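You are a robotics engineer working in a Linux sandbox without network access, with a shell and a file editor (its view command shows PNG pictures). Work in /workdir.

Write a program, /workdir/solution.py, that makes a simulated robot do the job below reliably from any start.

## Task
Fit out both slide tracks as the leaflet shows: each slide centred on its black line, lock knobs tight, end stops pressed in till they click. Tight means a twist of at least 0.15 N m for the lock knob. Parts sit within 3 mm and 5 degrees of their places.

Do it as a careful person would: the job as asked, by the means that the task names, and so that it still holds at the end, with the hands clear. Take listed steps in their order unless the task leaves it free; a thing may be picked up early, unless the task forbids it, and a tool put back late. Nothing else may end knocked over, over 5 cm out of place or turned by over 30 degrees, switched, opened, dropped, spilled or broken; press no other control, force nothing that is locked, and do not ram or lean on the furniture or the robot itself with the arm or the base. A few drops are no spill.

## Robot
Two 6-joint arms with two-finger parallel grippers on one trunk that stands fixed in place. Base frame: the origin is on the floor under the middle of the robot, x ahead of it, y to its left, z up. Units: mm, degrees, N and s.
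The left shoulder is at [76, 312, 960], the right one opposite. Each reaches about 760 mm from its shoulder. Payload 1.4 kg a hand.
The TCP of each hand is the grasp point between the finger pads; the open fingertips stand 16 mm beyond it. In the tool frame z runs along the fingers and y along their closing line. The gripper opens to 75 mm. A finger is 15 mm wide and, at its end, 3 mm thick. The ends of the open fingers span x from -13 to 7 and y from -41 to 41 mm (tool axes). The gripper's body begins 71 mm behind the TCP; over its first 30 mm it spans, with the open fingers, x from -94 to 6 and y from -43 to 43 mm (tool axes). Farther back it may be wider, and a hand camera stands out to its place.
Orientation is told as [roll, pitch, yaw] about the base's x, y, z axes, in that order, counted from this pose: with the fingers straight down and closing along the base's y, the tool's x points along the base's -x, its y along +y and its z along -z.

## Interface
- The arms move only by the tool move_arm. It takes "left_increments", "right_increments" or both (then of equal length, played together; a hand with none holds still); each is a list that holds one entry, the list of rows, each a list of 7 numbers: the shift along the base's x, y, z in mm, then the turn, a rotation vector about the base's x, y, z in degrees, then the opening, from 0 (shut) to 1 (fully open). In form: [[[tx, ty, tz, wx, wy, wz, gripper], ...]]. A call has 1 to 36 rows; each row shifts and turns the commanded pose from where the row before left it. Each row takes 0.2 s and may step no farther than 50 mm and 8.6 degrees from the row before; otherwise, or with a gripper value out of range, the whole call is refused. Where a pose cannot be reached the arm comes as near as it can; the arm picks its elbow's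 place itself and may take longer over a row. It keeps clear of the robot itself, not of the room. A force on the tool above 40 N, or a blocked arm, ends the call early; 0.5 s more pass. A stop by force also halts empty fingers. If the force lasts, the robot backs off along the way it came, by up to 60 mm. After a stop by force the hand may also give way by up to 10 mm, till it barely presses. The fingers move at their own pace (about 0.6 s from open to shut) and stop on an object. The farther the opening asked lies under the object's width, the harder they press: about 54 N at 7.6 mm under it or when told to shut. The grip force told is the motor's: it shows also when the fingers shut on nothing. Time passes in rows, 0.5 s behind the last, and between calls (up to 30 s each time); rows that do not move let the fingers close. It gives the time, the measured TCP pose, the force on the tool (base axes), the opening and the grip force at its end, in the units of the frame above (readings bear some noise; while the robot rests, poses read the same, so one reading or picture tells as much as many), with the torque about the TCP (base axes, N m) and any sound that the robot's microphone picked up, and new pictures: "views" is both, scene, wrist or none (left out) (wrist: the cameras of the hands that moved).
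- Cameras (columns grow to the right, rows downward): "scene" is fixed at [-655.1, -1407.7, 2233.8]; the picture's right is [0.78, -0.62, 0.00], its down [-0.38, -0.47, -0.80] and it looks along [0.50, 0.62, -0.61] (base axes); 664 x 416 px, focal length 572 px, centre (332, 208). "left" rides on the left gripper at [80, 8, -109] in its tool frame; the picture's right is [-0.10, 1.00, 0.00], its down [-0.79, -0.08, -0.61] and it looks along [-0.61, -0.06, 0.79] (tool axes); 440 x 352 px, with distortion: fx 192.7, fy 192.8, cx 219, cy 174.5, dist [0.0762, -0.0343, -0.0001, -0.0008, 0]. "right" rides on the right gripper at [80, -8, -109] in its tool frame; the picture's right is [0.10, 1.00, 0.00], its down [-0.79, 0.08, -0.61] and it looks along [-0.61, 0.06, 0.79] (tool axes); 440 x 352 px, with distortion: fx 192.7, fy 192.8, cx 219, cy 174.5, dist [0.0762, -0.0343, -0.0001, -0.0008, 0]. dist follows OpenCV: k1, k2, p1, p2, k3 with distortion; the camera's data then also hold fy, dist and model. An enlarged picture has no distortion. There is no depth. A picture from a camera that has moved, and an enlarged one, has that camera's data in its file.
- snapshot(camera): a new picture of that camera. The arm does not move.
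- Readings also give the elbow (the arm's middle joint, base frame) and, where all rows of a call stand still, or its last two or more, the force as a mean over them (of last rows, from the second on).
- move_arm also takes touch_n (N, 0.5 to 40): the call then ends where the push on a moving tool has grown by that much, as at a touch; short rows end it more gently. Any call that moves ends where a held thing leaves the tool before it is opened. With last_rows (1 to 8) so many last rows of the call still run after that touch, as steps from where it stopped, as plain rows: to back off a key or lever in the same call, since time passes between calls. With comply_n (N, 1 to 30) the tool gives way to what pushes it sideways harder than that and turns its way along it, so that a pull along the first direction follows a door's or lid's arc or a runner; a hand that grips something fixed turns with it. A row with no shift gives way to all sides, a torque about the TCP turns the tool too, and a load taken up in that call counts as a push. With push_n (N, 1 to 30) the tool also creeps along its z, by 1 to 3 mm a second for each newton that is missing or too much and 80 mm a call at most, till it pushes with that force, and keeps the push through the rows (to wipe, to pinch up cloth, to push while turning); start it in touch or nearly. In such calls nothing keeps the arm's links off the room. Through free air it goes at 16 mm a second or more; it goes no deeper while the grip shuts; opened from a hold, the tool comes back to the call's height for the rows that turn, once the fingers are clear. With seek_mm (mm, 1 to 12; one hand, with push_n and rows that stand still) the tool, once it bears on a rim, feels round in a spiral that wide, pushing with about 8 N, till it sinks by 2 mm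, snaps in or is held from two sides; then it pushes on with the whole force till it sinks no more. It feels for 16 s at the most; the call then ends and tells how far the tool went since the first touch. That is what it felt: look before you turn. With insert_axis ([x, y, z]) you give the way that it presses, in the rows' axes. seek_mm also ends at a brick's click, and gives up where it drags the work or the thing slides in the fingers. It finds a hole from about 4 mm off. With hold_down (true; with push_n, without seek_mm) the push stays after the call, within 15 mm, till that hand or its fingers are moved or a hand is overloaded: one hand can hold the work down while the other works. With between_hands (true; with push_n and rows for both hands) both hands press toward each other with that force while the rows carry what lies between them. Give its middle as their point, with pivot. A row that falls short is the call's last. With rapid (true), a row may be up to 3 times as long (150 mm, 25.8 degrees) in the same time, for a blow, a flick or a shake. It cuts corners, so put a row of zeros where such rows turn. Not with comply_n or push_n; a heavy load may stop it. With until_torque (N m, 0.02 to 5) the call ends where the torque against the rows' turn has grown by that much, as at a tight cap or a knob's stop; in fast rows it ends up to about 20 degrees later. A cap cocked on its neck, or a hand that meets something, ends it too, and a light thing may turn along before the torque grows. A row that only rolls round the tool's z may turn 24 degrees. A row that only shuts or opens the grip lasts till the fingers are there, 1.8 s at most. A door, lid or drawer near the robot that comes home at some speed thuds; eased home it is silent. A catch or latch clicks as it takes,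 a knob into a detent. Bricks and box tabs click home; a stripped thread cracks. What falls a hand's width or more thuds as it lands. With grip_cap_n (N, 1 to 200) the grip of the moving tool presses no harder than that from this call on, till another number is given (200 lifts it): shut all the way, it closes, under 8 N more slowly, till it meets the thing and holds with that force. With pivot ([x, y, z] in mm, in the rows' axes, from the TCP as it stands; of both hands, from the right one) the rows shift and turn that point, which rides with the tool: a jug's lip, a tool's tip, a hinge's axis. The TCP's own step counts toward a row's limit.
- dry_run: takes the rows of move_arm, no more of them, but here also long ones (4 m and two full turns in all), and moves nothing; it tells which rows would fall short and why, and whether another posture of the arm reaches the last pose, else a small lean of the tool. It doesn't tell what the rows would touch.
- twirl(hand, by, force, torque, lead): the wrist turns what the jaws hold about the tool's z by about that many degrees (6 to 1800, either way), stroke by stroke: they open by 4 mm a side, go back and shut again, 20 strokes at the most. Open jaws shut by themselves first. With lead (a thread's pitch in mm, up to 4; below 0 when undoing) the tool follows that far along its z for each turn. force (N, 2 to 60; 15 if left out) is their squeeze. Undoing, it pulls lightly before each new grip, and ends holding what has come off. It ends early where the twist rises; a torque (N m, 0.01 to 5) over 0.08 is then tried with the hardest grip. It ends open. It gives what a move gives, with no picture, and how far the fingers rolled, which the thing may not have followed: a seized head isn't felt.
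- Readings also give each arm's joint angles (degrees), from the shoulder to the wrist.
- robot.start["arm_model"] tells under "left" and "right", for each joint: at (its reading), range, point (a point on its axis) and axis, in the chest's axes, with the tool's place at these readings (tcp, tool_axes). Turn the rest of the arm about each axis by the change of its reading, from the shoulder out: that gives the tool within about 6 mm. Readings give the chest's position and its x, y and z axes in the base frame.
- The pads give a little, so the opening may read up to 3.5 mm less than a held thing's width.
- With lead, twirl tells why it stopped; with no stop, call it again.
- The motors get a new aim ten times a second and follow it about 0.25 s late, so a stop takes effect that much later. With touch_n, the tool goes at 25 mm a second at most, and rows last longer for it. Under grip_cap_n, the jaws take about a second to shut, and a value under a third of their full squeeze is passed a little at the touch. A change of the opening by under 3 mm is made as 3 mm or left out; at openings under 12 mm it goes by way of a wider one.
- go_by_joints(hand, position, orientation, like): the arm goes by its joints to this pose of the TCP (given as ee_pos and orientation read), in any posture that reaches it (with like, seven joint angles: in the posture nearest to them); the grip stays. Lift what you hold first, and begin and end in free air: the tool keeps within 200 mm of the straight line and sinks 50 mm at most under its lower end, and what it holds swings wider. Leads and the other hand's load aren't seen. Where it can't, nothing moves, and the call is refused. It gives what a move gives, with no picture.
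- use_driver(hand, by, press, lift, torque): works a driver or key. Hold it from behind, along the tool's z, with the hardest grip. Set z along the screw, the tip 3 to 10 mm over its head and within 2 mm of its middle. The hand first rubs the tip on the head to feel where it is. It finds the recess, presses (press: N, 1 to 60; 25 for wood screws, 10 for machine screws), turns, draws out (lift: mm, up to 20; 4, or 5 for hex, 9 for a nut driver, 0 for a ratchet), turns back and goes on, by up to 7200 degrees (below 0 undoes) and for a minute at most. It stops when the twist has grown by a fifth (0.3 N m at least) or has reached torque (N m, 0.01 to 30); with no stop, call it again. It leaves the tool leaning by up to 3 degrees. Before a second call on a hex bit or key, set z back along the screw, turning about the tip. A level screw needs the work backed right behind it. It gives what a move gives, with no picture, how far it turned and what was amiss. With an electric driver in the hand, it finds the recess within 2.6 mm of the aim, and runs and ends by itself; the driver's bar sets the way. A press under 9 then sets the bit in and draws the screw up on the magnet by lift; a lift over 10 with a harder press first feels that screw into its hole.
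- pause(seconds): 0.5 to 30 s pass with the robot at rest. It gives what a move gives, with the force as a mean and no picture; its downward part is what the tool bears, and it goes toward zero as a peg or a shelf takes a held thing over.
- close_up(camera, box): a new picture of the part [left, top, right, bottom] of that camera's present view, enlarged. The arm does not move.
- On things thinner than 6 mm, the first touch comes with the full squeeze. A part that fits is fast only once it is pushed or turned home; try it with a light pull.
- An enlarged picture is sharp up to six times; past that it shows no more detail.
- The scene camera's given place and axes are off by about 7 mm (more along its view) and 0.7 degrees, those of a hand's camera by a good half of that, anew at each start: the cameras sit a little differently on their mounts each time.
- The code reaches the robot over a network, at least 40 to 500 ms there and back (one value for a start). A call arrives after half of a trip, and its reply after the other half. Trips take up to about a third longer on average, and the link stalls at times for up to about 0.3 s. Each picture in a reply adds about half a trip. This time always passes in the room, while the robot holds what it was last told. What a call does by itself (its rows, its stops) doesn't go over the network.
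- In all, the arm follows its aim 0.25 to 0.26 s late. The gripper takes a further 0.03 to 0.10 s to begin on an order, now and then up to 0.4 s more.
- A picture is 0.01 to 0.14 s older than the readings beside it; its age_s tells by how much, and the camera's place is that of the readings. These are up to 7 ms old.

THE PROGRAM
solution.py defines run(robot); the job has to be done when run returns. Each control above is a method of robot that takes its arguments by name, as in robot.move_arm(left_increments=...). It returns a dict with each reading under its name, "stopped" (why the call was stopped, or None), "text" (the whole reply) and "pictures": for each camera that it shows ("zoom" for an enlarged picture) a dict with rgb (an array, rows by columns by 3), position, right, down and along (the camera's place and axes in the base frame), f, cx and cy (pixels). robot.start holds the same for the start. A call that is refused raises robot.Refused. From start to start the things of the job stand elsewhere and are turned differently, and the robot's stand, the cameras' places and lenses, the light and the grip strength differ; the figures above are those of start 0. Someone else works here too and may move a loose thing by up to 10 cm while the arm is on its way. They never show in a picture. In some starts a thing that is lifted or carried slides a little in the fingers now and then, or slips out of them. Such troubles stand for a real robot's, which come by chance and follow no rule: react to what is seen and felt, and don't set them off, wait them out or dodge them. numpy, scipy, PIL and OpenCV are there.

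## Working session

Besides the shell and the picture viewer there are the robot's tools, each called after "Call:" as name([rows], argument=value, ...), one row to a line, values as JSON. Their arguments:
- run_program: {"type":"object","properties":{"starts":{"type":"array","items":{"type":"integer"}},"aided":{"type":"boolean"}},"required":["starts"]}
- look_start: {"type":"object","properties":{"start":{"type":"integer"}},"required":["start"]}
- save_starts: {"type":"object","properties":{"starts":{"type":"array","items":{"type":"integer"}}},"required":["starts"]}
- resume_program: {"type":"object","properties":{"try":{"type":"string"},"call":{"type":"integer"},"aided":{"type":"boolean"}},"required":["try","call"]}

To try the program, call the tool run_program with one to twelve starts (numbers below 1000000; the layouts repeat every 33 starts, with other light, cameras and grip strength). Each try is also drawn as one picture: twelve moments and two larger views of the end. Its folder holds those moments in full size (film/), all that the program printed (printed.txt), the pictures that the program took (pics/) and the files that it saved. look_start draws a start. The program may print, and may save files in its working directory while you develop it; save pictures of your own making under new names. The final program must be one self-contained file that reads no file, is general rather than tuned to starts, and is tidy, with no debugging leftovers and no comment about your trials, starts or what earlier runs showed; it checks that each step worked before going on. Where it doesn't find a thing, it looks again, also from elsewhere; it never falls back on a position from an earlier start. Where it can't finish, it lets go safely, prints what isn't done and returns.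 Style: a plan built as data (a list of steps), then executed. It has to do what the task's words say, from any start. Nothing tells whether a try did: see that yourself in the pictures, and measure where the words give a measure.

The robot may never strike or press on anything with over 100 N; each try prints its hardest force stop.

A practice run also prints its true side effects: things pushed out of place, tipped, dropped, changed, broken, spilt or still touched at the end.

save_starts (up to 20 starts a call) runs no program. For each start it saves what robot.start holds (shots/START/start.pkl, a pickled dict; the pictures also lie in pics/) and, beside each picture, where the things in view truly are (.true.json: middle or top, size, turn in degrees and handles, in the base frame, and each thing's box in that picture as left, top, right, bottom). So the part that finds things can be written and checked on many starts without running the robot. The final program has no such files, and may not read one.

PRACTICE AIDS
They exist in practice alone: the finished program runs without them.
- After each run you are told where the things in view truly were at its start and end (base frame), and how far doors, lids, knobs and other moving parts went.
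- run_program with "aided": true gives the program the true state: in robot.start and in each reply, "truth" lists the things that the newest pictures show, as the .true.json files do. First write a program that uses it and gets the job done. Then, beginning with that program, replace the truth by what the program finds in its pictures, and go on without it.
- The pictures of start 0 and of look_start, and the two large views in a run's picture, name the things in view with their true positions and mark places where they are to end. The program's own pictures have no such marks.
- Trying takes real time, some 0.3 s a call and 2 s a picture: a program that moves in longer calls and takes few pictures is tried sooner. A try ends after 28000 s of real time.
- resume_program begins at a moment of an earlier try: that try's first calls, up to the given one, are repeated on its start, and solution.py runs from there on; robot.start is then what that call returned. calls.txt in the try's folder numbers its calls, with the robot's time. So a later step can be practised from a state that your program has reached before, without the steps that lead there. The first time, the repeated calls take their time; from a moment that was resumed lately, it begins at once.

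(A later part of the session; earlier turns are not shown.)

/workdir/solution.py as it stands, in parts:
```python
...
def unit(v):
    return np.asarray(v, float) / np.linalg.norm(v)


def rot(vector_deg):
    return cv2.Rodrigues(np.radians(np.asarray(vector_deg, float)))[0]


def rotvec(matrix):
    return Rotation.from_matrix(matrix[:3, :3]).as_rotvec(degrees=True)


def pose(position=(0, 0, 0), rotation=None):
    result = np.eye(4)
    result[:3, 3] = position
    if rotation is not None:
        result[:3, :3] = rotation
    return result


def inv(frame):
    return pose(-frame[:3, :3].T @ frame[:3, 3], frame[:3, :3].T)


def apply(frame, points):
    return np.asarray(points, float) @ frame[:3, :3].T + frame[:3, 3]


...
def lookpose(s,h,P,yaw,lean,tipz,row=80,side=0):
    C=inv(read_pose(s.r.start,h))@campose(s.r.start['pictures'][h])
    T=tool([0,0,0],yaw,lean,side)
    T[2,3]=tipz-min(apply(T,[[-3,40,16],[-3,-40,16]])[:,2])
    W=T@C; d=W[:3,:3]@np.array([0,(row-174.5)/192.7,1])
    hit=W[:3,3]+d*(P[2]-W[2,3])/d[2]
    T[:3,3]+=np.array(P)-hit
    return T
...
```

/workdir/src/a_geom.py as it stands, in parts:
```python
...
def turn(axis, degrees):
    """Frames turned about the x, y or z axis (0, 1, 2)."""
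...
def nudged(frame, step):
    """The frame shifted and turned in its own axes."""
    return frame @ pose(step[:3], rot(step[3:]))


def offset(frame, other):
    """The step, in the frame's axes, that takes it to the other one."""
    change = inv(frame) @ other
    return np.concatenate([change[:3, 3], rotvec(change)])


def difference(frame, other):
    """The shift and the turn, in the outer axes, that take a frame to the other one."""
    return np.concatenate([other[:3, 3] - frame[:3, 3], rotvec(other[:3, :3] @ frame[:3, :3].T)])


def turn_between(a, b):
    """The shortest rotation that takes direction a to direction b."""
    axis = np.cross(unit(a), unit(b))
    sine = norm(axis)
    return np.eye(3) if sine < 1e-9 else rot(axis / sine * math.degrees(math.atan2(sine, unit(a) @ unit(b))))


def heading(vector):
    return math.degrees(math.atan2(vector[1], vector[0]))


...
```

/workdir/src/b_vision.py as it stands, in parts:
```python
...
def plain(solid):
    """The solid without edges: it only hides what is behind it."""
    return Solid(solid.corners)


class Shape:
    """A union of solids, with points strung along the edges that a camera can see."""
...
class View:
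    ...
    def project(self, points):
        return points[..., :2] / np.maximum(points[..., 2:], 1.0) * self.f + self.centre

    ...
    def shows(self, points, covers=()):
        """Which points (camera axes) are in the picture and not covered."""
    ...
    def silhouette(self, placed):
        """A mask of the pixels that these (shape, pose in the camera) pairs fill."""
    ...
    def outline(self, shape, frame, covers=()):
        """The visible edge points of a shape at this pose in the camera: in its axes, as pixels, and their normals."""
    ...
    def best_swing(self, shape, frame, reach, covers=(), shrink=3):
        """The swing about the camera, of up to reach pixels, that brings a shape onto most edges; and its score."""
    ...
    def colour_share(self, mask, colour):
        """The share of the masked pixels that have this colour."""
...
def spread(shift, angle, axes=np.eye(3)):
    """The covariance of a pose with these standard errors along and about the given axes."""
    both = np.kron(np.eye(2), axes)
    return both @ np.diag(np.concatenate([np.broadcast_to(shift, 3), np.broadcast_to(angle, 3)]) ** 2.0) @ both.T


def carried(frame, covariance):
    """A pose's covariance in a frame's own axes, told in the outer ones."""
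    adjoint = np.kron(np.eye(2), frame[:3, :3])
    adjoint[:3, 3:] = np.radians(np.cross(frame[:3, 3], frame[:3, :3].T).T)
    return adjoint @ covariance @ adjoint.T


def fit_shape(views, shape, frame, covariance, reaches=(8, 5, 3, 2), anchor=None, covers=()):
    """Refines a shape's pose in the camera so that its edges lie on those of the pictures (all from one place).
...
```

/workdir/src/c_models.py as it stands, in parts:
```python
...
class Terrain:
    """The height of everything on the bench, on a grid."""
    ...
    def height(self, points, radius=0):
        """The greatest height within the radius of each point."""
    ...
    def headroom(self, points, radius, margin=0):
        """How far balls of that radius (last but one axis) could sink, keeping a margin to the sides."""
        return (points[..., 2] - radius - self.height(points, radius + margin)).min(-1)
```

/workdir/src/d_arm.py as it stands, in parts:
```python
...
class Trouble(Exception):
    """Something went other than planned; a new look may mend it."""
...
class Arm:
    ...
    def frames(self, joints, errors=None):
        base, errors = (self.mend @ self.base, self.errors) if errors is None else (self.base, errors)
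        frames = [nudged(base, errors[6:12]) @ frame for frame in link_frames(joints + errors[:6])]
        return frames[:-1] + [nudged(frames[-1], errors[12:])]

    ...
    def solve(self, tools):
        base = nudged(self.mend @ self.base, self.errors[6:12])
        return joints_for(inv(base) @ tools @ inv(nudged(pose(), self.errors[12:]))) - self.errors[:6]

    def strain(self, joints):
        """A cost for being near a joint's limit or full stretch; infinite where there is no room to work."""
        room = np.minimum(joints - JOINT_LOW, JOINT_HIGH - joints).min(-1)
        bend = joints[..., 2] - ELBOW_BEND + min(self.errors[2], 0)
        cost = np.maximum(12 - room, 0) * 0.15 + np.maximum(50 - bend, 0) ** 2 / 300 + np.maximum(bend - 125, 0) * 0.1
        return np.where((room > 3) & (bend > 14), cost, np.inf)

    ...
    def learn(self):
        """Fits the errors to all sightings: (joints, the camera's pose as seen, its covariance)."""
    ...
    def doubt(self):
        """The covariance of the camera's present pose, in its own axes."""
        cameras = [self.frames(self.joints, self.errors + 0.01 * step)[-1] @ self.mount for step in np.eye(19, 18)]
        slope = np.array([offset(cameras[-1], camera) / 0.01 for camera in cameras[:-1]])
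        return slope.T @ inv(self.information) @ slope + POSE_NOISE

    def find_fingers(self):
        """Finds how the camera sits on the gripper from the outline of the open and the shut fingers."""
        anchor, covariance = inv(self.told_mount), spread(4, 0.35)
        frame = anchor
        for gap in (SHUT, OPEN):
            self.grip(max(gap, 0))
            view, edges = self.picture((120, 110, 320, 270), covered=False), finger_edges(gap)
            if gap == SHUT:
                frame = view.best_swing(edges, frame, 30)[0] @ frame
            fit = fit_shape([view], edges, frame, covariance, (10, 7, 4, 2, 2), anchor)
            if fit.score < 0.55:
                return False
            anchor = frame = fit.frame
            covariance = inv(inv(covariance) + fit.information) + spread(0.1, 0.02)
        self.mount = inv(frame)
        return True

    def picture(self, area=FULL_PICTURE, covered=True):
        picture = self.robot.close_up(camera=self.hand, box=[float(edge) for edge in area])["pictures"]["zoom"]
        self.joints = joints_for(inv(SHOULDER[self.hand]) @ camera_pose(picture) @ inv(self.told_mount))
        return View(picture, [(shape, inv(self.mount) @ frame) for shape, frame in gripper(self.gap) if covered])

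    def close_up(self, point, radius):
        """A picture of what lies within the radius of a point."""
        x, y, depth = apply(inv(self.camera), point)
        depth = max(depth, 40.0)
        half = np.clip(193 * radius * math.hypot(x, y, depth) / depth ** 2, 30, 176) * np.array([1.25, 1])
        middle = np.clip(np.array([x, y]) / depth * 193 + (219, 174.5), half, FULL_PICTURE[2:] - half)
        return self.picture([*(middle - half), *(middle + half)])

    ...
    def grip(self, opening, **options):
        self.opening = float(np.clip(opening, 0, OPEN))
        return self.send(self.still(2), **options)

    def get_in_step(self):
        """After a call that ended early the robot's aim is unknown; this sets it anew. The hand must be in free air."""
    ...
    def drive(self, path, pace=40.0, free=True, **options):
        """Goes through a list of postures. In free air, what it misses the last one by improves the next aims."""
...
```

```bash
cd /workdir; cat > src/e_bench.py <<'E'


# ---------------------------------------------------------------- the kinds of part

def resting(shape, frame):
    """The pose, turned like the frame, in which the shape lies on the plane z = 0 with its middle over the origin."""
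    middle = apply(frame, shape.middle)
    return pose([-middle[0], -middle[1], -apply(frame, shape.corners)[:, 2].min()]) @ frame


@dataclass(eq=False)
class Kind:
    """Period: the turn about z that leaves it the same. A hold: (closing direction, width, point, cost)."""
    name: str
    shape: Shape
    colour: str
    count: int
    period: int
    holds: list
    tilts: tuple = (0,)

    def rests(self, tumbled):
        if not tumbled:
            return [resting(self.shape, turn(1, tilt)) for tilt in self.tilts]
        tips = [turn(0, 90), turn(0, -90), turn(1, 90), turn(1, -90), turn(0, 180)]
        return [resting(self.shape, tip) for tip in (tips[-1:] if self.shape is KNOB else tips)]


SLIDE_HOLDS = [(0, 32, (0, 0, 14.5), 0.3), (90, 34, (0, 0, 12), 0)]
EYE_HOLDS = SLIDE_HOLDS + [(0, 28, (0, 0, 32), 0.8), (90, 10, (0, 0, 33), 1.0)]
END_STOP = Kind("end stop", STOP, "yellow", 4, 180, [(0, 24, (0, 0, 21), 0.5), (0, 24, (0, 0, 16), 0), (90, 34, (0, 0, 15), 0)])
SNAP_SLIDE = Kind("snap slide", SNAP, "pale", 2, 180, SLIDE_HOLDS)
HINGE_CAR = Kind("hinge car", CAR, "pale", 2, 360, [(0, 62, (0, 0, 14.5), 0.6), (90, 34, (-3, 0, 12), 0)])
RED_EYE = Kind("red eye slide", EYE, "red", 1, 180, EYE_HOLDS)
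GREEN_EYE = Kind("green eye slide", EYE, "green", 1, 180, EYE_HOLDS)
LOCK_KNOB = Kind("lock knob", KNOB, "black", 2, 360, [(90, 25.6, (0, 0, 0), 0)], tilts=(90, 72))
KINDS = [END_STOP, SNAP_SLIDE, HINGE_CAR, RED_EYE, GREEN_EYE, LOCK_KNOB]


@dataclass(eq=False)
class Part:
    """Track: the x of the track that it has been put on, if any."""
    kind: Kind
    frame: np.ndarray
    track: float = None

    @property
    def middle(self):
        return apply(self.frame, self.kind.shape.middle)


def floor_at(point):
    return 0.0 if (np.abs(point[:2]) < BOARD_HALF).all() else BENCH


def squared_up(kind, frame):
    """A fitted pose without what is only noise: a slight tilt, or a knob's turn about its own axis."""
    rotation = frame[:3, :3]
    if kind is LOCK_KNOB:
        if abs(rotation[2, 2]) > 0.97:
            return pose(frame[:3, 3], turn(1, 0 if rotation[2, 2] > 0 else 180)[:3, :3])
        level = unit(np.cross(Z, rotation[:, 2]))
        return pose(frame[:3, 3], np.column_stack([np.cross(level, rotation[:, 2]), level, rotation[:, 2]]))
    up = rotation[:, np.abs(rotation[2]).argmax()]
    if abs(up[2]) < math.cos(math.radians(4)):
        return frame
    middle = apply(frame, kind.shape.middle)
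    return pose(middle, turn_between(up * np.sign(up[2]), Z) @ rotation) @ pose(-kind.shape.middle)


# ---------------------------------------------------------------- the bench as far as it is known

FIRST_LOOKS = [(-20, 5, 85, 80, 0, -20), (-42, 5, 85, 80, 0, -20), (5, 10, 80, 80, 0, 0), (-30, 0, 85, 70, 0, 0)]
TUCKED = np.array([45.0, -10, 110, 70, 0, 0])
BENCH_CELLS = np.array([(x, y, BENCH + 15) for x in range(-220, 300, 40) for y in range(-490, 460, 40)], float)


def mirrored(arm, joints):
    """A posture of the left arm, for either arm."""
    return np.multiply(joints, [arm.side, 1, 1, 1, arm.side, arm.side]).astype(float)


class Bench:
    def __init__(self, robot):
        self.arms = [Arm(robot, "right"), Arm(robot, "left")]
        self.busy = None
        self.parts = []
        self.leaflet, self.leaflet_merit = (LEAFLET_ANYWHERE, pose([226, 0, BENCH])), 0.0
        self.deck = None
        self.random = np.random.default_rng(0)

    def placed(self, without=()):
        return [(part.kind.shape, part.frame) for part in self.parts if part not in without]

    def terrain(self, without=()):
        return Terrain([(BOARD, pose()), (FURNITURE, pose()), self.leaflet, (ROBOT_DECK, self.deck)] + self.placed(without))

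    def covers(self, arm, without=(), near=None):
        """The parts that may hide something from the camera, in its axes."""
        others = [part for part in self.parts if part not in without and (near is None or norm(part.middle - near) < 130)]
        return [(part.kind.shape, inv(arm.camera) @ part.frame) for part in others]

    # Getting about.

    def lifted(self, arm, joints, level):
        """The posture with the tool raised to a level, leaning or drawn in only as far as it must be."""
        tool = arm.frames(joints)[-1]
        rise = level - tool[2, 3]
        if rise < 5:
            return joints
        outward = unit((tool[:3, 3] - arm.base[:3, 3]) * [1, 1, 0])
        choices = arm.solve(np.array([
            pose(tool[:3, 3] + rise * (Z - inward * outward), rot(np.cross(outward, Z) * lean) @ tool[:3, :3])
            for inward in (0, 0.3, 0.7) for lean in (0, 5, 10, 17, 25, 35)]))
        return choices[np.isfinite(arm.strain(choices)).argmax()]

    def travel(self, arm, goal, held=None, margin=12):
        """Moves an arm to a posture, over everything in its way. Held: the part in its hand and its pose there."""
        self.give_way_to(arm)
        arm.get_in_step()
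        terrain = self.terrain(held[:1] if held else ())
        load = apply(held[1], held[0].kind.shape.corners) if held else None
        gap = max(arm.gap, arm.opening)

        def room(start, end, sideways):
            postures = np.linspace(start, end, int(np.abs(end - start).max() / 1.2) + 2)
            return arm.headroom(terrain, postures, gap, load, sideways).min()

        heights = [arm.frames(joints)[-1][2, 3] for joints in (arm.joints, goal)]
        levels = [min(heights)] + [max(heights) + rise for rise in (0, 25, 50, 80, 120, 170)]
        for tuck, level in itertools.product((False, True), levels):
            up, over = self.lifted(arm, arm.joints, level), self.lifted(arm, goal, level)
            way = [up] + [np.r_[end[0], TUCKED[1:5], end[5]] for end in (up, over) if tuck] + [over]
            if np.isfinite(way).all() and all(room(a, b, margin) > margin for a, b in zip(way, way[1:])) and all(
                    room(end, top, 0) >= min(room(end, end, 0), 0) - 1 for end, top in ((arm.joints, up), (goal, over))):
                break
        else:
            raise Trouble(f"the {arm.hand} arm has no free way")
        path = [joints for joints in way if joints is not arm.joints and joints is not goal] + [goal]
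        if not arm.drive(path, pace=30 if held else 45):
            raise Trouble(f"the {arm.hand} arm was stopped on its way: {arm.reply['stopped'] or 'out of reach'}")

    def give_way_to(self, arm):
        """Parks the other arm, if it was the last to work."""
        if self.busy not in (None, arm):
            self.travel(self.busy, mirrored(self.busy, TUCKED))
        self.busy = arm

    def outlooks(self, arm, lowest, margin):
        """Many different postures above the bench from which the hand's camera can look."""
        joints = self.random.uniform((-75, -10, 45, 135, -22, -85), (75, 60, 120, 185, 22, 85), (6000, 6))
        joints[:, 3] -= joints[:, 1] + joints[:, 2]
        heights = arm.frames(joints)[-1][:, 2, 3]
        joints = joints[(arm.strain(joints) < 1) & (heights > lowest) & (heights < lowest + 110)]
        return joints[arm.headroom(self.terrain(), joints, 0, margin=margin) > margin]

    def in_sight(self, arm, joints, points, farthest):
        """Which points the camera has before it, beside the shut fingers, in each of these postures."""
        seen = apply(inv(arm.frames(joints)[-1] @ arm.mount), points)
        u, v = (seen[..., :2] / np.maximum(seen[..., 2:], 1)).transpose(2, 0, 1)
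        beside = v < -0.2 + 0.9 * np.minimum(np.abs(u), 0.6)
        return beside & (np.abs(u) < 0.95) & (v > -0.82) & (norm(seen, axis=-1) < farthest)

    # Finding the board, and with it the arms' errors.

    def find_board(self, arm):
        """Seeks the board with nothing known of the arm but its readings, and makes the board the origin."""
        for posture in FIRST_LOOKS:
            arm.get_in_step()
            arm.drive([mirrored(arm, posture)])
            if not arm.find_fingers():
                continue
            arm.grip(0)
            view, fits = arm.picture(), []
            for x, y, yaw in itertools.product((380, 470, 560), range(-240, 241, 80), (-7, 0, 7)):
                guess = inv(arm.camera) @ pose([x, y, 750], rot(Z * yaw))
                swing, score = view.best_swing(BOARD, guess, 28)
                fits.append(Fit(swing @ guess, score))
            fits = [fit_shape([view], BOARD, fit.frame, spread(25, 4), (10, 8, 6, 4, 3, 2))
                    for fit in sorted(fits, key=lambda fit: -fit.score)[:6]]
            fit = self.fit_board([view], max(fits, key=lambda fit: fit.merit).frame, spread(12, 3), True)
            if fit.score > 0.6 and fit.count > 600:
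                board = arm.camera @ fit.frame
                self.deck = inv(pose(board[:3, 3], rot(Z * heading(board[:3, 0]))))
                arm.base = self.deck @ SHOULDER[arm.hand]
                self.note(arm, fit)
                return view, fit
        raise Trouble(f"the {arm.hand} hand's camera does not find the board")

    def fit_board(self, views, guess, covariance, search, covers=()):
        """The board's pose in the camera; a search also starts from poses scattered about the guess."""
        if not search:
            return fit_shape(views, BOARD, guess, covariance, (6, 4, 2, 2), covers=covers)
        starts = [guess] + [nudged(guess, step) for step in self.random.multivariate_normal(np.zeros(6), covariance, 24)]
        swings = [views[0].best_swing(BOARD, start, 24, covers) + (start,) for start in starts]
        fits = [fit_shape(views, BOARD, swing @ start, 4 * covariance, (8, 6, 4, 3, 2), guess, covers)
                for swing, _, start in sorted(swings, key=lambda item: -item[1])[:4]]
        return max(fits, key=lambda fit: fit.merit)

    def note(self, arm, fit):
        """Takes a fit of the board as the arm's present place, and learns from it."""
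        arm.sightings.append((arm.joints, inv(fit.frame), carried(fit.frame, inv(fit.information + inv(spread(30, 10))))))
        arm.learn()
        expected = inv(arm.camera)
        prior = inv(carried(inv(expected), 2 * POSE_NOISE))
        step = np.linalg.solve(fit.information + prior, fit.information @ offset(expected, fit.frame))
        arm.mend = inv(nudged(pose(), step))

    def see_board(self, arm, views, covers=()):
        """Fits the board in pictures just taken and corrects the arm by it. None where it does not show well."""
        guess = inv(arm.camera)
        covariance = carried(arm.camera, 2 * arm.doubt())
        covers = self.covers(arm) + list(covers)
        fit = self.fit_board(views, guess, 4 * covariance, len(arm.sightings) < 5, covers)
        if fit.score < 0.62:
            fit = max(fit, self.fit_board(views, guess, 9 * covariance, True, covers), key=lambda fit: fit.merit)
        if fit.score < 0.52 or fit.count < 150:
            return None
        self.note(arm, fit)
        return fit

    def calibrate(self, arm):
        """Looks at the board from postures as unlike as possible, which tells the arm's errors."""
        self.give_way_to(arm)
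        view, fit = self.find_board(arm)
        seen, visited = [(arm.joints, view, fit)], [arm.joints]
        for _ in range(14):
            lowest, margin = (170, 50) if len(seen) < 3 else (85, 26)
            joints = self.outlooks(arm, lowest, margin)
            shares = self.in_sight(arm, joints, BOARD.points[::12], 470).mean(1)
            joints = joints[shares >= min(0.55, 0.8 * shares.max())]
            novelty = norm((joints[:, None] - visited) * [1.5, 1, 1, 1, 1, 0.5], axis=2).min(1)
            self.travel(arm, joints[novelty.argmax()], margin=margin - 10)
            view = arm.picture()
            visited.append(arm.joints)
            fit = self.see_board(arm, [view])
            if fit:
                seen.append((arm.joints, view, fit))
                self.see_leaflet(arm, view)
            if len(seen) == 8:
                break
        if len(seen) < 5:
            raise Trouble(f"the {arm.hand} hand's camera sees the board too seldom")
        for index, (joints, view, fit) in enumerate(seen):
            again = self.fit_board([view], inv(arm.frames(joints, arm.errors)[-1] @ arm.mount), spread(5, 1), False)
            if again.merit > fit.merit:
                arm.sightings[index] = (joints, inv(again.frame), arm.sightings[index][2])
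        arm.learn()

    def see_leaflet(self, arm, view):
        """Keeps the best fit so far of the leaflet, which stands close behind the board."""
        back = inv(arm.camera)
        if view.shows(apply(back @ pose([226, 0, BENCH]), LEAFLET_FACE.points)).mean() < 0.4:
            return
        guesses = [back @ pose([x, y, BENCH], rot(Z * yaw))
                   for x, y, yaw in itertools.product((205, 225, 245), range(-60, 61, 15), (-5, 0, 5))]
        for guess in sorted(guesses, key=lambda guess: -view.best_swing(LEAFLET_FACE, guess, 1)[1])[:4]:
            fit = fit_shape([view], LEAFLET_FACE, guess, spread((15, 15, 1), (0.3, 0.3, 4)), (6, 4, 2))
            if fit.score > 0.55 and fit.merit > self.leaflet_merit:
                self.leaflet, self.leaflet_merit = (LEAFLET, arm.camera @ fit.frame), fit.merit

    # Finding the parts.

    def missing(self):
        return [kind for kind in KINDS if sum(part.kind is kind for part in self.parts) < kind.count]

    def match(self, arm, view, kind, guesses, reach, without=(), sink=2.0):
        """The best fit of a part near these poses, each shifted level by up to reach mm. Its frame is the board's."""
        camera, shape = arm.camera, kind.shape
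        near = apply(guesses[0], shape.middle)
        covers = self.covers(arm, without, near)
        covers += [(thing, inv(camera) @ frame) for thing, frame in [(FURNITURE, pose()), (BOARD, pose()), self.leaflet]]
        starts = []
        for guess in guesses:
            ray = apply(guess, shape.middle) - camera[:3, 3]
            swing, score = view.best_swing(shape, inv(camera) @ guess, reach * view.f / norm(ray), covers)
            swung = (camera @ swing @ inv(camera))[:3, :3] @ ray
            level = swung * ray[2] / swung[2] if swung[2] < -0.2 * norm(ray) else swung
            starts.append((score, pose(level - ray) @ guess))
        best = Fit(guesses[0])
        for _, start in sorted(starts, key=lambda item: -item[0])[:4]:
            covariance = spread((8, 8, sink), (5, 5, 12) if kind is LOCK_KNOB else (0.5, 0.5, 12), start[:3, :3].T)
            fit = fit_shape([view], shape, inv(camera) @ start, covariance, covers=covers)
            mask = view.silhouette([(shape, fit.frame)]) & ~view.silhouette(view.covers)
            if fit.count > 40 and fit.merit > best.merit and view.colour_share(mask, kind.colour) > 0.5:
                best = Fit(camera @ fit.frame, fit.score, fit.count, fit.information)
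        return best

    def oddities(self, arm, view):
        """Places on the bench where a picture has edges that nothing known explains, the clearest first."""
        back = inv(arm.camera)
        known = [(shape, back @ frame) for shape, frame in self.placed() + [(FURNITURE, pose()), self.leaflet]]
        explained = view.silhouette(known + view.covers)
        rim = np.concatenate([np.linspace((x, -640, BENCH), (x, BENCH_HIGH[1], BENCH), 600) for x in (BENCH_LOW[0], BENCH_HIGH[0])]
                             + [np.linspace((BENCH_LOW[0], BENCH_HIGH[1], BENCH), (*BENCH_HIGH, BENCH), 300)])
        rim = apply(back, rim)
        lines = np.vstack([view.outline(BOARD, back)[1], view.project(rim[view.shows(rim)])]).round().astype(int)
        explained[lines[:, 1], lines[:, 0]] = 1
        explained = cv2.dilate(explained, np.ones((5, 5), np.uint8))
        clear = np.clip((view.slope / view.grain - 3) / 5, 0, 1).astype(np.float32) * (1 - explained)
        axes = [np.arange(low, high, 4.0) for low, high in zip(BENCH_LOW, BENCH_HIGH)]
        cells = np.stack(np.meshgrid(*axes, [BENCH + 16], indexing="ij"), -1)[:, :, 0]
        seen = apply(back, cells.reshape(-1, 3)).reshape(cells.shape)
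        top = cv2.remap(clear, view.project(seen).astype(np.float32), None, cv2.INTER_LINEAR)
        top = cv2.GaussianBlur(top * (norm(seen, axis=2) < 560) * (seen[..., 2] > 30), (0, 0), 3.2)
        peaks = (top == cv2.dilate(top, np.ones((13, 13), np.uint8))) & (top > 0.14)
        return cells[peaks][np.argsort(-top[peaks])]

    def identify(self, arm, place, tumbled):
        """Takes a close look at a place and enters the missing part that lies there, if any."""
        view = arm.close_up(place, 55)
        around = view.silhouette([(Shape([plain(box(-16, 16, -16, 16, -12, 12))]), inv(arm.camera) @ pose(place))])
        fits = {}
        for kind in self.missing():
            if view.colour_share(around, kind.colour) > 0.08:
                rests = kind.rests(False) + (kind.rests(True) if tumbled else [])
                guesses = [pose([*place[:2], floor_at(place)]) @ turn(2, yaw) @ rest
                           for rest in rests for yaw in range(0, kind.period, 15)]
                fits[kind] = self.match(arm, view, kind, guesses, 24)
        kind = max(fits, key=lambda kind: fits[kind].merit, default=None)
        if kind and fits[kind].score > 0.56:
            part = Part(kind, squared_up(kind, fits[kind].frame))
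            if all(norm(part.middle - other.middle) > 24 for other in self.parts):
                self.parts.append(part)
                return part
        return None

    def scan(self, arm, tried, tumbled=False, near=None):
        """Enters the missing parts that a wide picture from here shows. Tried: places that need no second look."""
        view = arm.picture()
        self.see_board(arm, [view])
        places = list(self.oddities(arm, view))
        if near is not None:
            places.sort(key=lambda place: norm(place - near))
        for place in places[:12]:
            taken = [part.middle for part in self.parts] + tried
            if self.missing() and all(norm((place - other)[:2]) > 28 for other in taken):
                if not self.identify(arm, place, tumbled):
                    tried.append(place)
        return view.shows(apply(inv(arm.camera), BENCH_CELLS))

    def survey(self, arm, tumbled=False, looks=4):
        """Looks over the arm's side of the bench till nothing is missing."""
        unseen = (BENCH_CELLS[:, 1] * arm.side > -60) & (self.terrain().height(BENCH_CELLS) < 20)
        tried = []
        for _ in range(looks):
            if not self.missing() or unseen.sum() < 4:
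                return
            joints = self.outlooks(arm, 130, 20)
            sights = self.in_sight(arm, joints, BENCH_CELLS, 450)
            best = (sights & unseen).sum(1).argmax()
            self.give_way_to(arm)
            arm.opening = 0.0
            self.travel(arm, joints[best])
            unseen &= ~(self.scan(arm, tried, tumbled) & sights[best])
E
cat > exp/dev.py <<'E'


# ======================= development wrapper =======================
import pickle, time, os, functools, traceback, sys
np.set_printoptions(precision=2, suppress=True, linewidth=220)
_LOG = open('dev.txt', 'w'); _T0 = time.time(); _DEPTH = [0]
def L(*a):
    print(f'{_REC.n:4d} ' + ' ' * _DEPTH[0], *a, file=_LOG, flush=True)
class Rec:
    def __init__(s): s.n = 0; s.robot = None
    def attach(s, robot):
        s.robot = robot; s.start = robot.start; s.Refused = robot.Refused; s.f = open('calls.pkl', 'wb'); s.truth = robot.start.get('truth')
        s.dump('start', {}, robot.start); return s
    def dump(s, name, kw, rep):
        r = dict(rep)
        if 'pictures' in r: r['pictures'] = {k: {**p, 'rgb': cv2.imencode('.png', np.ascontiguousarray(p['rgb']), [cv2.IMWRITE_PNG_COMPRESSION, 1])[1]} for k, p in r['pictures'].items()}
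        pickle.dump((s.n, name, kw, r), s.f); s.f.flush()
    def __getattr__(s, name):
        fn = getattr(s.robot, name)
        def call(**kw):
            try: rep = fn(**kw)
            except s.Refused as e:
                L('REFUSED', name, e); raise
            s.n += 1; s.dump(name, kw, rep); s.truth = rep.get('truth', s.truth)
            odd = {k: v for k, v in rep.items() if not k.startswith(('left_', 'right_', 'chest', 'left joints', 'right joints')) and k not in ('text', 'time_s', 'pictures', 'truth') and v is not None}
            if odd: L('>>', name, odd)
            return rep
        return call
_REC = Rec()
def _s(v):
    if isinstance(v, Fit): return f'Fit({v.score:.2f},{v.count},{_s(v.frame)})'
    if isinstance(v, Part): return f'<{v.kind.name} {_s(v.frame)}>'
    if isinstance(v, Kind): return v.name
    if isinstance(v, Arm): return v.hand
    if isinstance(v, np.ndarray):
        if v.shape == (4, 4): return f'{v[:3, 3].round(1)}{rotvec(v).round(1)}'
        return str(v.round(1)) if v.size <= 8 else f'arr{v.shape}'
    if isinstance(v, (list, tuple)): return '(' + ','.join(_s(x) for x in v[:4]) + (f',..{len(v)}' if len(v) > 4 else '') + ')'
    if isinstance(v, float): return f'{v:.2f}'
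    if isinstance(v, (int, str, bool, np.bool_)) or v is None: return str(v)
    return type(v).__name__
def trace(cls, name, enter=False, post=None, args=True):
    fn = getattr(cls, name)
    @functools.wraps(fn)
    def w(self, *a, **k):
        head = name + (' ' + ' '.join(_s(x) for x in a) + ''.join(f' {n}={_s(x)}' for n, x in k.items()) if args else '')
        if enter: L(head + ' {', f'[real {time.time() - _T0:.0f}]')
        _DEPTH[0] += 1
        try: r = fn(self, *a, **k)
        except Exception as e:
            _DEPTH[0] -= 1; L(name, 'RAISED', repr(e)); raise
        _DEPTH[0] -= 1
        L('}' if enter else head, '->', _s(r), post(self, r, *a, **k) if post else '')
        return r
    setattr(cls, name, w)
def _drive(s, r, path, *a, **k):
    return f"{s.hand[0]} t{s.reply['time_s']} n{len(path)} q{s.joints.round(0)} dq{s.joints - path[-1]} dp{(s.tool[:3, 3] - s.frames(path[-1])[-1][:3, 3]).round(1)} at{s.tool[:3, 3].round(1)} F{s.reply[s.hand + '_contact_force']} gap{s.gap}"
trace(Arm, 'drive', post=_drive, args=False)
trace(Arm, 'grip', post=lambda s, r, *a, **k: f"gap {s.gap} force {s.reply[s.hand + '_finger_force']} at{s.tool[:3, 3].round(1)}")
trace(Arm, 'find_fingers', post=lambda s, r: offset(s.told_mount, s.mount))
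trace(Bench, 'note', post=lambda s, r, arm, fit: f'mend at tool {difference(inv(arm.mend) @ arm.tool, arm.tool)}')
trace(Bench, 'see_leaflet', args=False, post=lambda s, r, *a: f'{s.leaflet_merit:.2f} {_s(s.leaflet[1])}')
trace(Bench, 'calibrate', True, post=lambda s, r, arm: f'{arm.errors} deck {_s(inv(s.deck))}')
trace(Bench, 'match', args=False, post=lambda s, r, arm, view, kind, *a, **k: kind.name)
trace(Bench, 'identify'); trace(Bench, 'survey', True)
E
cat > exp/s1.py <<'E'
def run(robot):
    b=Bench(_REC.attach(robot))
    try:
        for arm in b.arms:
            b.calibrate(arm); b.survey(arm)
    except Exception: L(traceback.format_exc())
    print('missing',[k.name for k in b.missing()],'real',round(time.time()-_T0))
    pickle.dump(([(p.kind.name,p.frame,p.middle) for p in b.parts],b.leaflet[1]),open('parts.pkl','wb'))
E
cat > build.sh <<'E'
#!/bin/bash
# build.sh [exp files...] : no args = final program
cd /workdir; cat src/[a-z]_*.py $(for f in "$@"; do echo exp/$f.py; done) > solution.py; python -c "import solution" && wc -l solution.py; rm -rf __pycache__
E
chmod +x build.sh; ./build.sh dev s1; rm -f dev.txt
```

```text
1189 solution.py
```

Call:
run_program(starts=[1])

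```text
start 1: the program ran to its end; ended at 213 s after 102 calls; force stops 0; side effects: none; picture: runs/008_start1/film.png
truly, at the start (base frame, mm): snap slide middle [353.0, -298.0, 752.0], turned -95.0 degrees; hinge car middle [391.0, -221.0, 762.0], turned 42.0 degrees; eye slide middle [528.0, -456.0, 760.0], turned -33.0 degrees; snap slide middle [414.0, -460.0, 752.0], turned -140.0 degrees; hinge car middle [405.0, -379.0, 762.0], turned 22.0 degrees; eye slide middle [636.0, -348.0, 760.0], turned -76.0 degrees; lock knob middle [637.0, 364.0, 752.0], turned 74.0 degrees; lock knob middle [693.0, 260.0, 752.0], turned 75.0 degrees; end stop middle [422.0, 96.0, 751.0], turned 139.0 degrees; end stop middle [490.0, 256.0, 751.0], turned -148.0 degrees; end stop middle [548.0, 230.0, 751.0], turned 146.0 degrees; end stop middle [558.0, 335.0, 751.0], turned -123.0 degrees
truly, at the end (base frame, mm): snap slide middle [353.0, -298.0, 752.0], turned -95.0 degrees; hinge car middle [391.0, -221.0, 762.0], turned 42.0 degrees; eye slide middle [528.0, -456.0, 760.0], turned -33.0 degrees; snap slide middle [414.0, -460.0, 752.0], turned -140.0 degrees; hinge car middle [405.0, -379.0, 762.0], turned 22.0 degrees; eye slide middle [636.0, -348.0, 760.0], turned -76.0 degrees; lock knob middle [637.0, 364.0, 752.0], turned 74.0 degrees; lock knob middle [693.0, 260.0, 752.0], turned 75.0 degrees; end stop middle [422.0, 96.0, 751.0], turned 139.0 degrees; end stop middle [558.0, 335.0, 751.0], turned -123.0 degrees; hood bow middle [540.0, -579.0, 836.0], turned 0.0 degrees; hood bow middle [540.0, -651.0, 836.0], turned 0.0 degrees; thumb nut middle [378.0, -800.0, 750.0], turned -90.0 degrees
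missing ['end stop'] real 228
```

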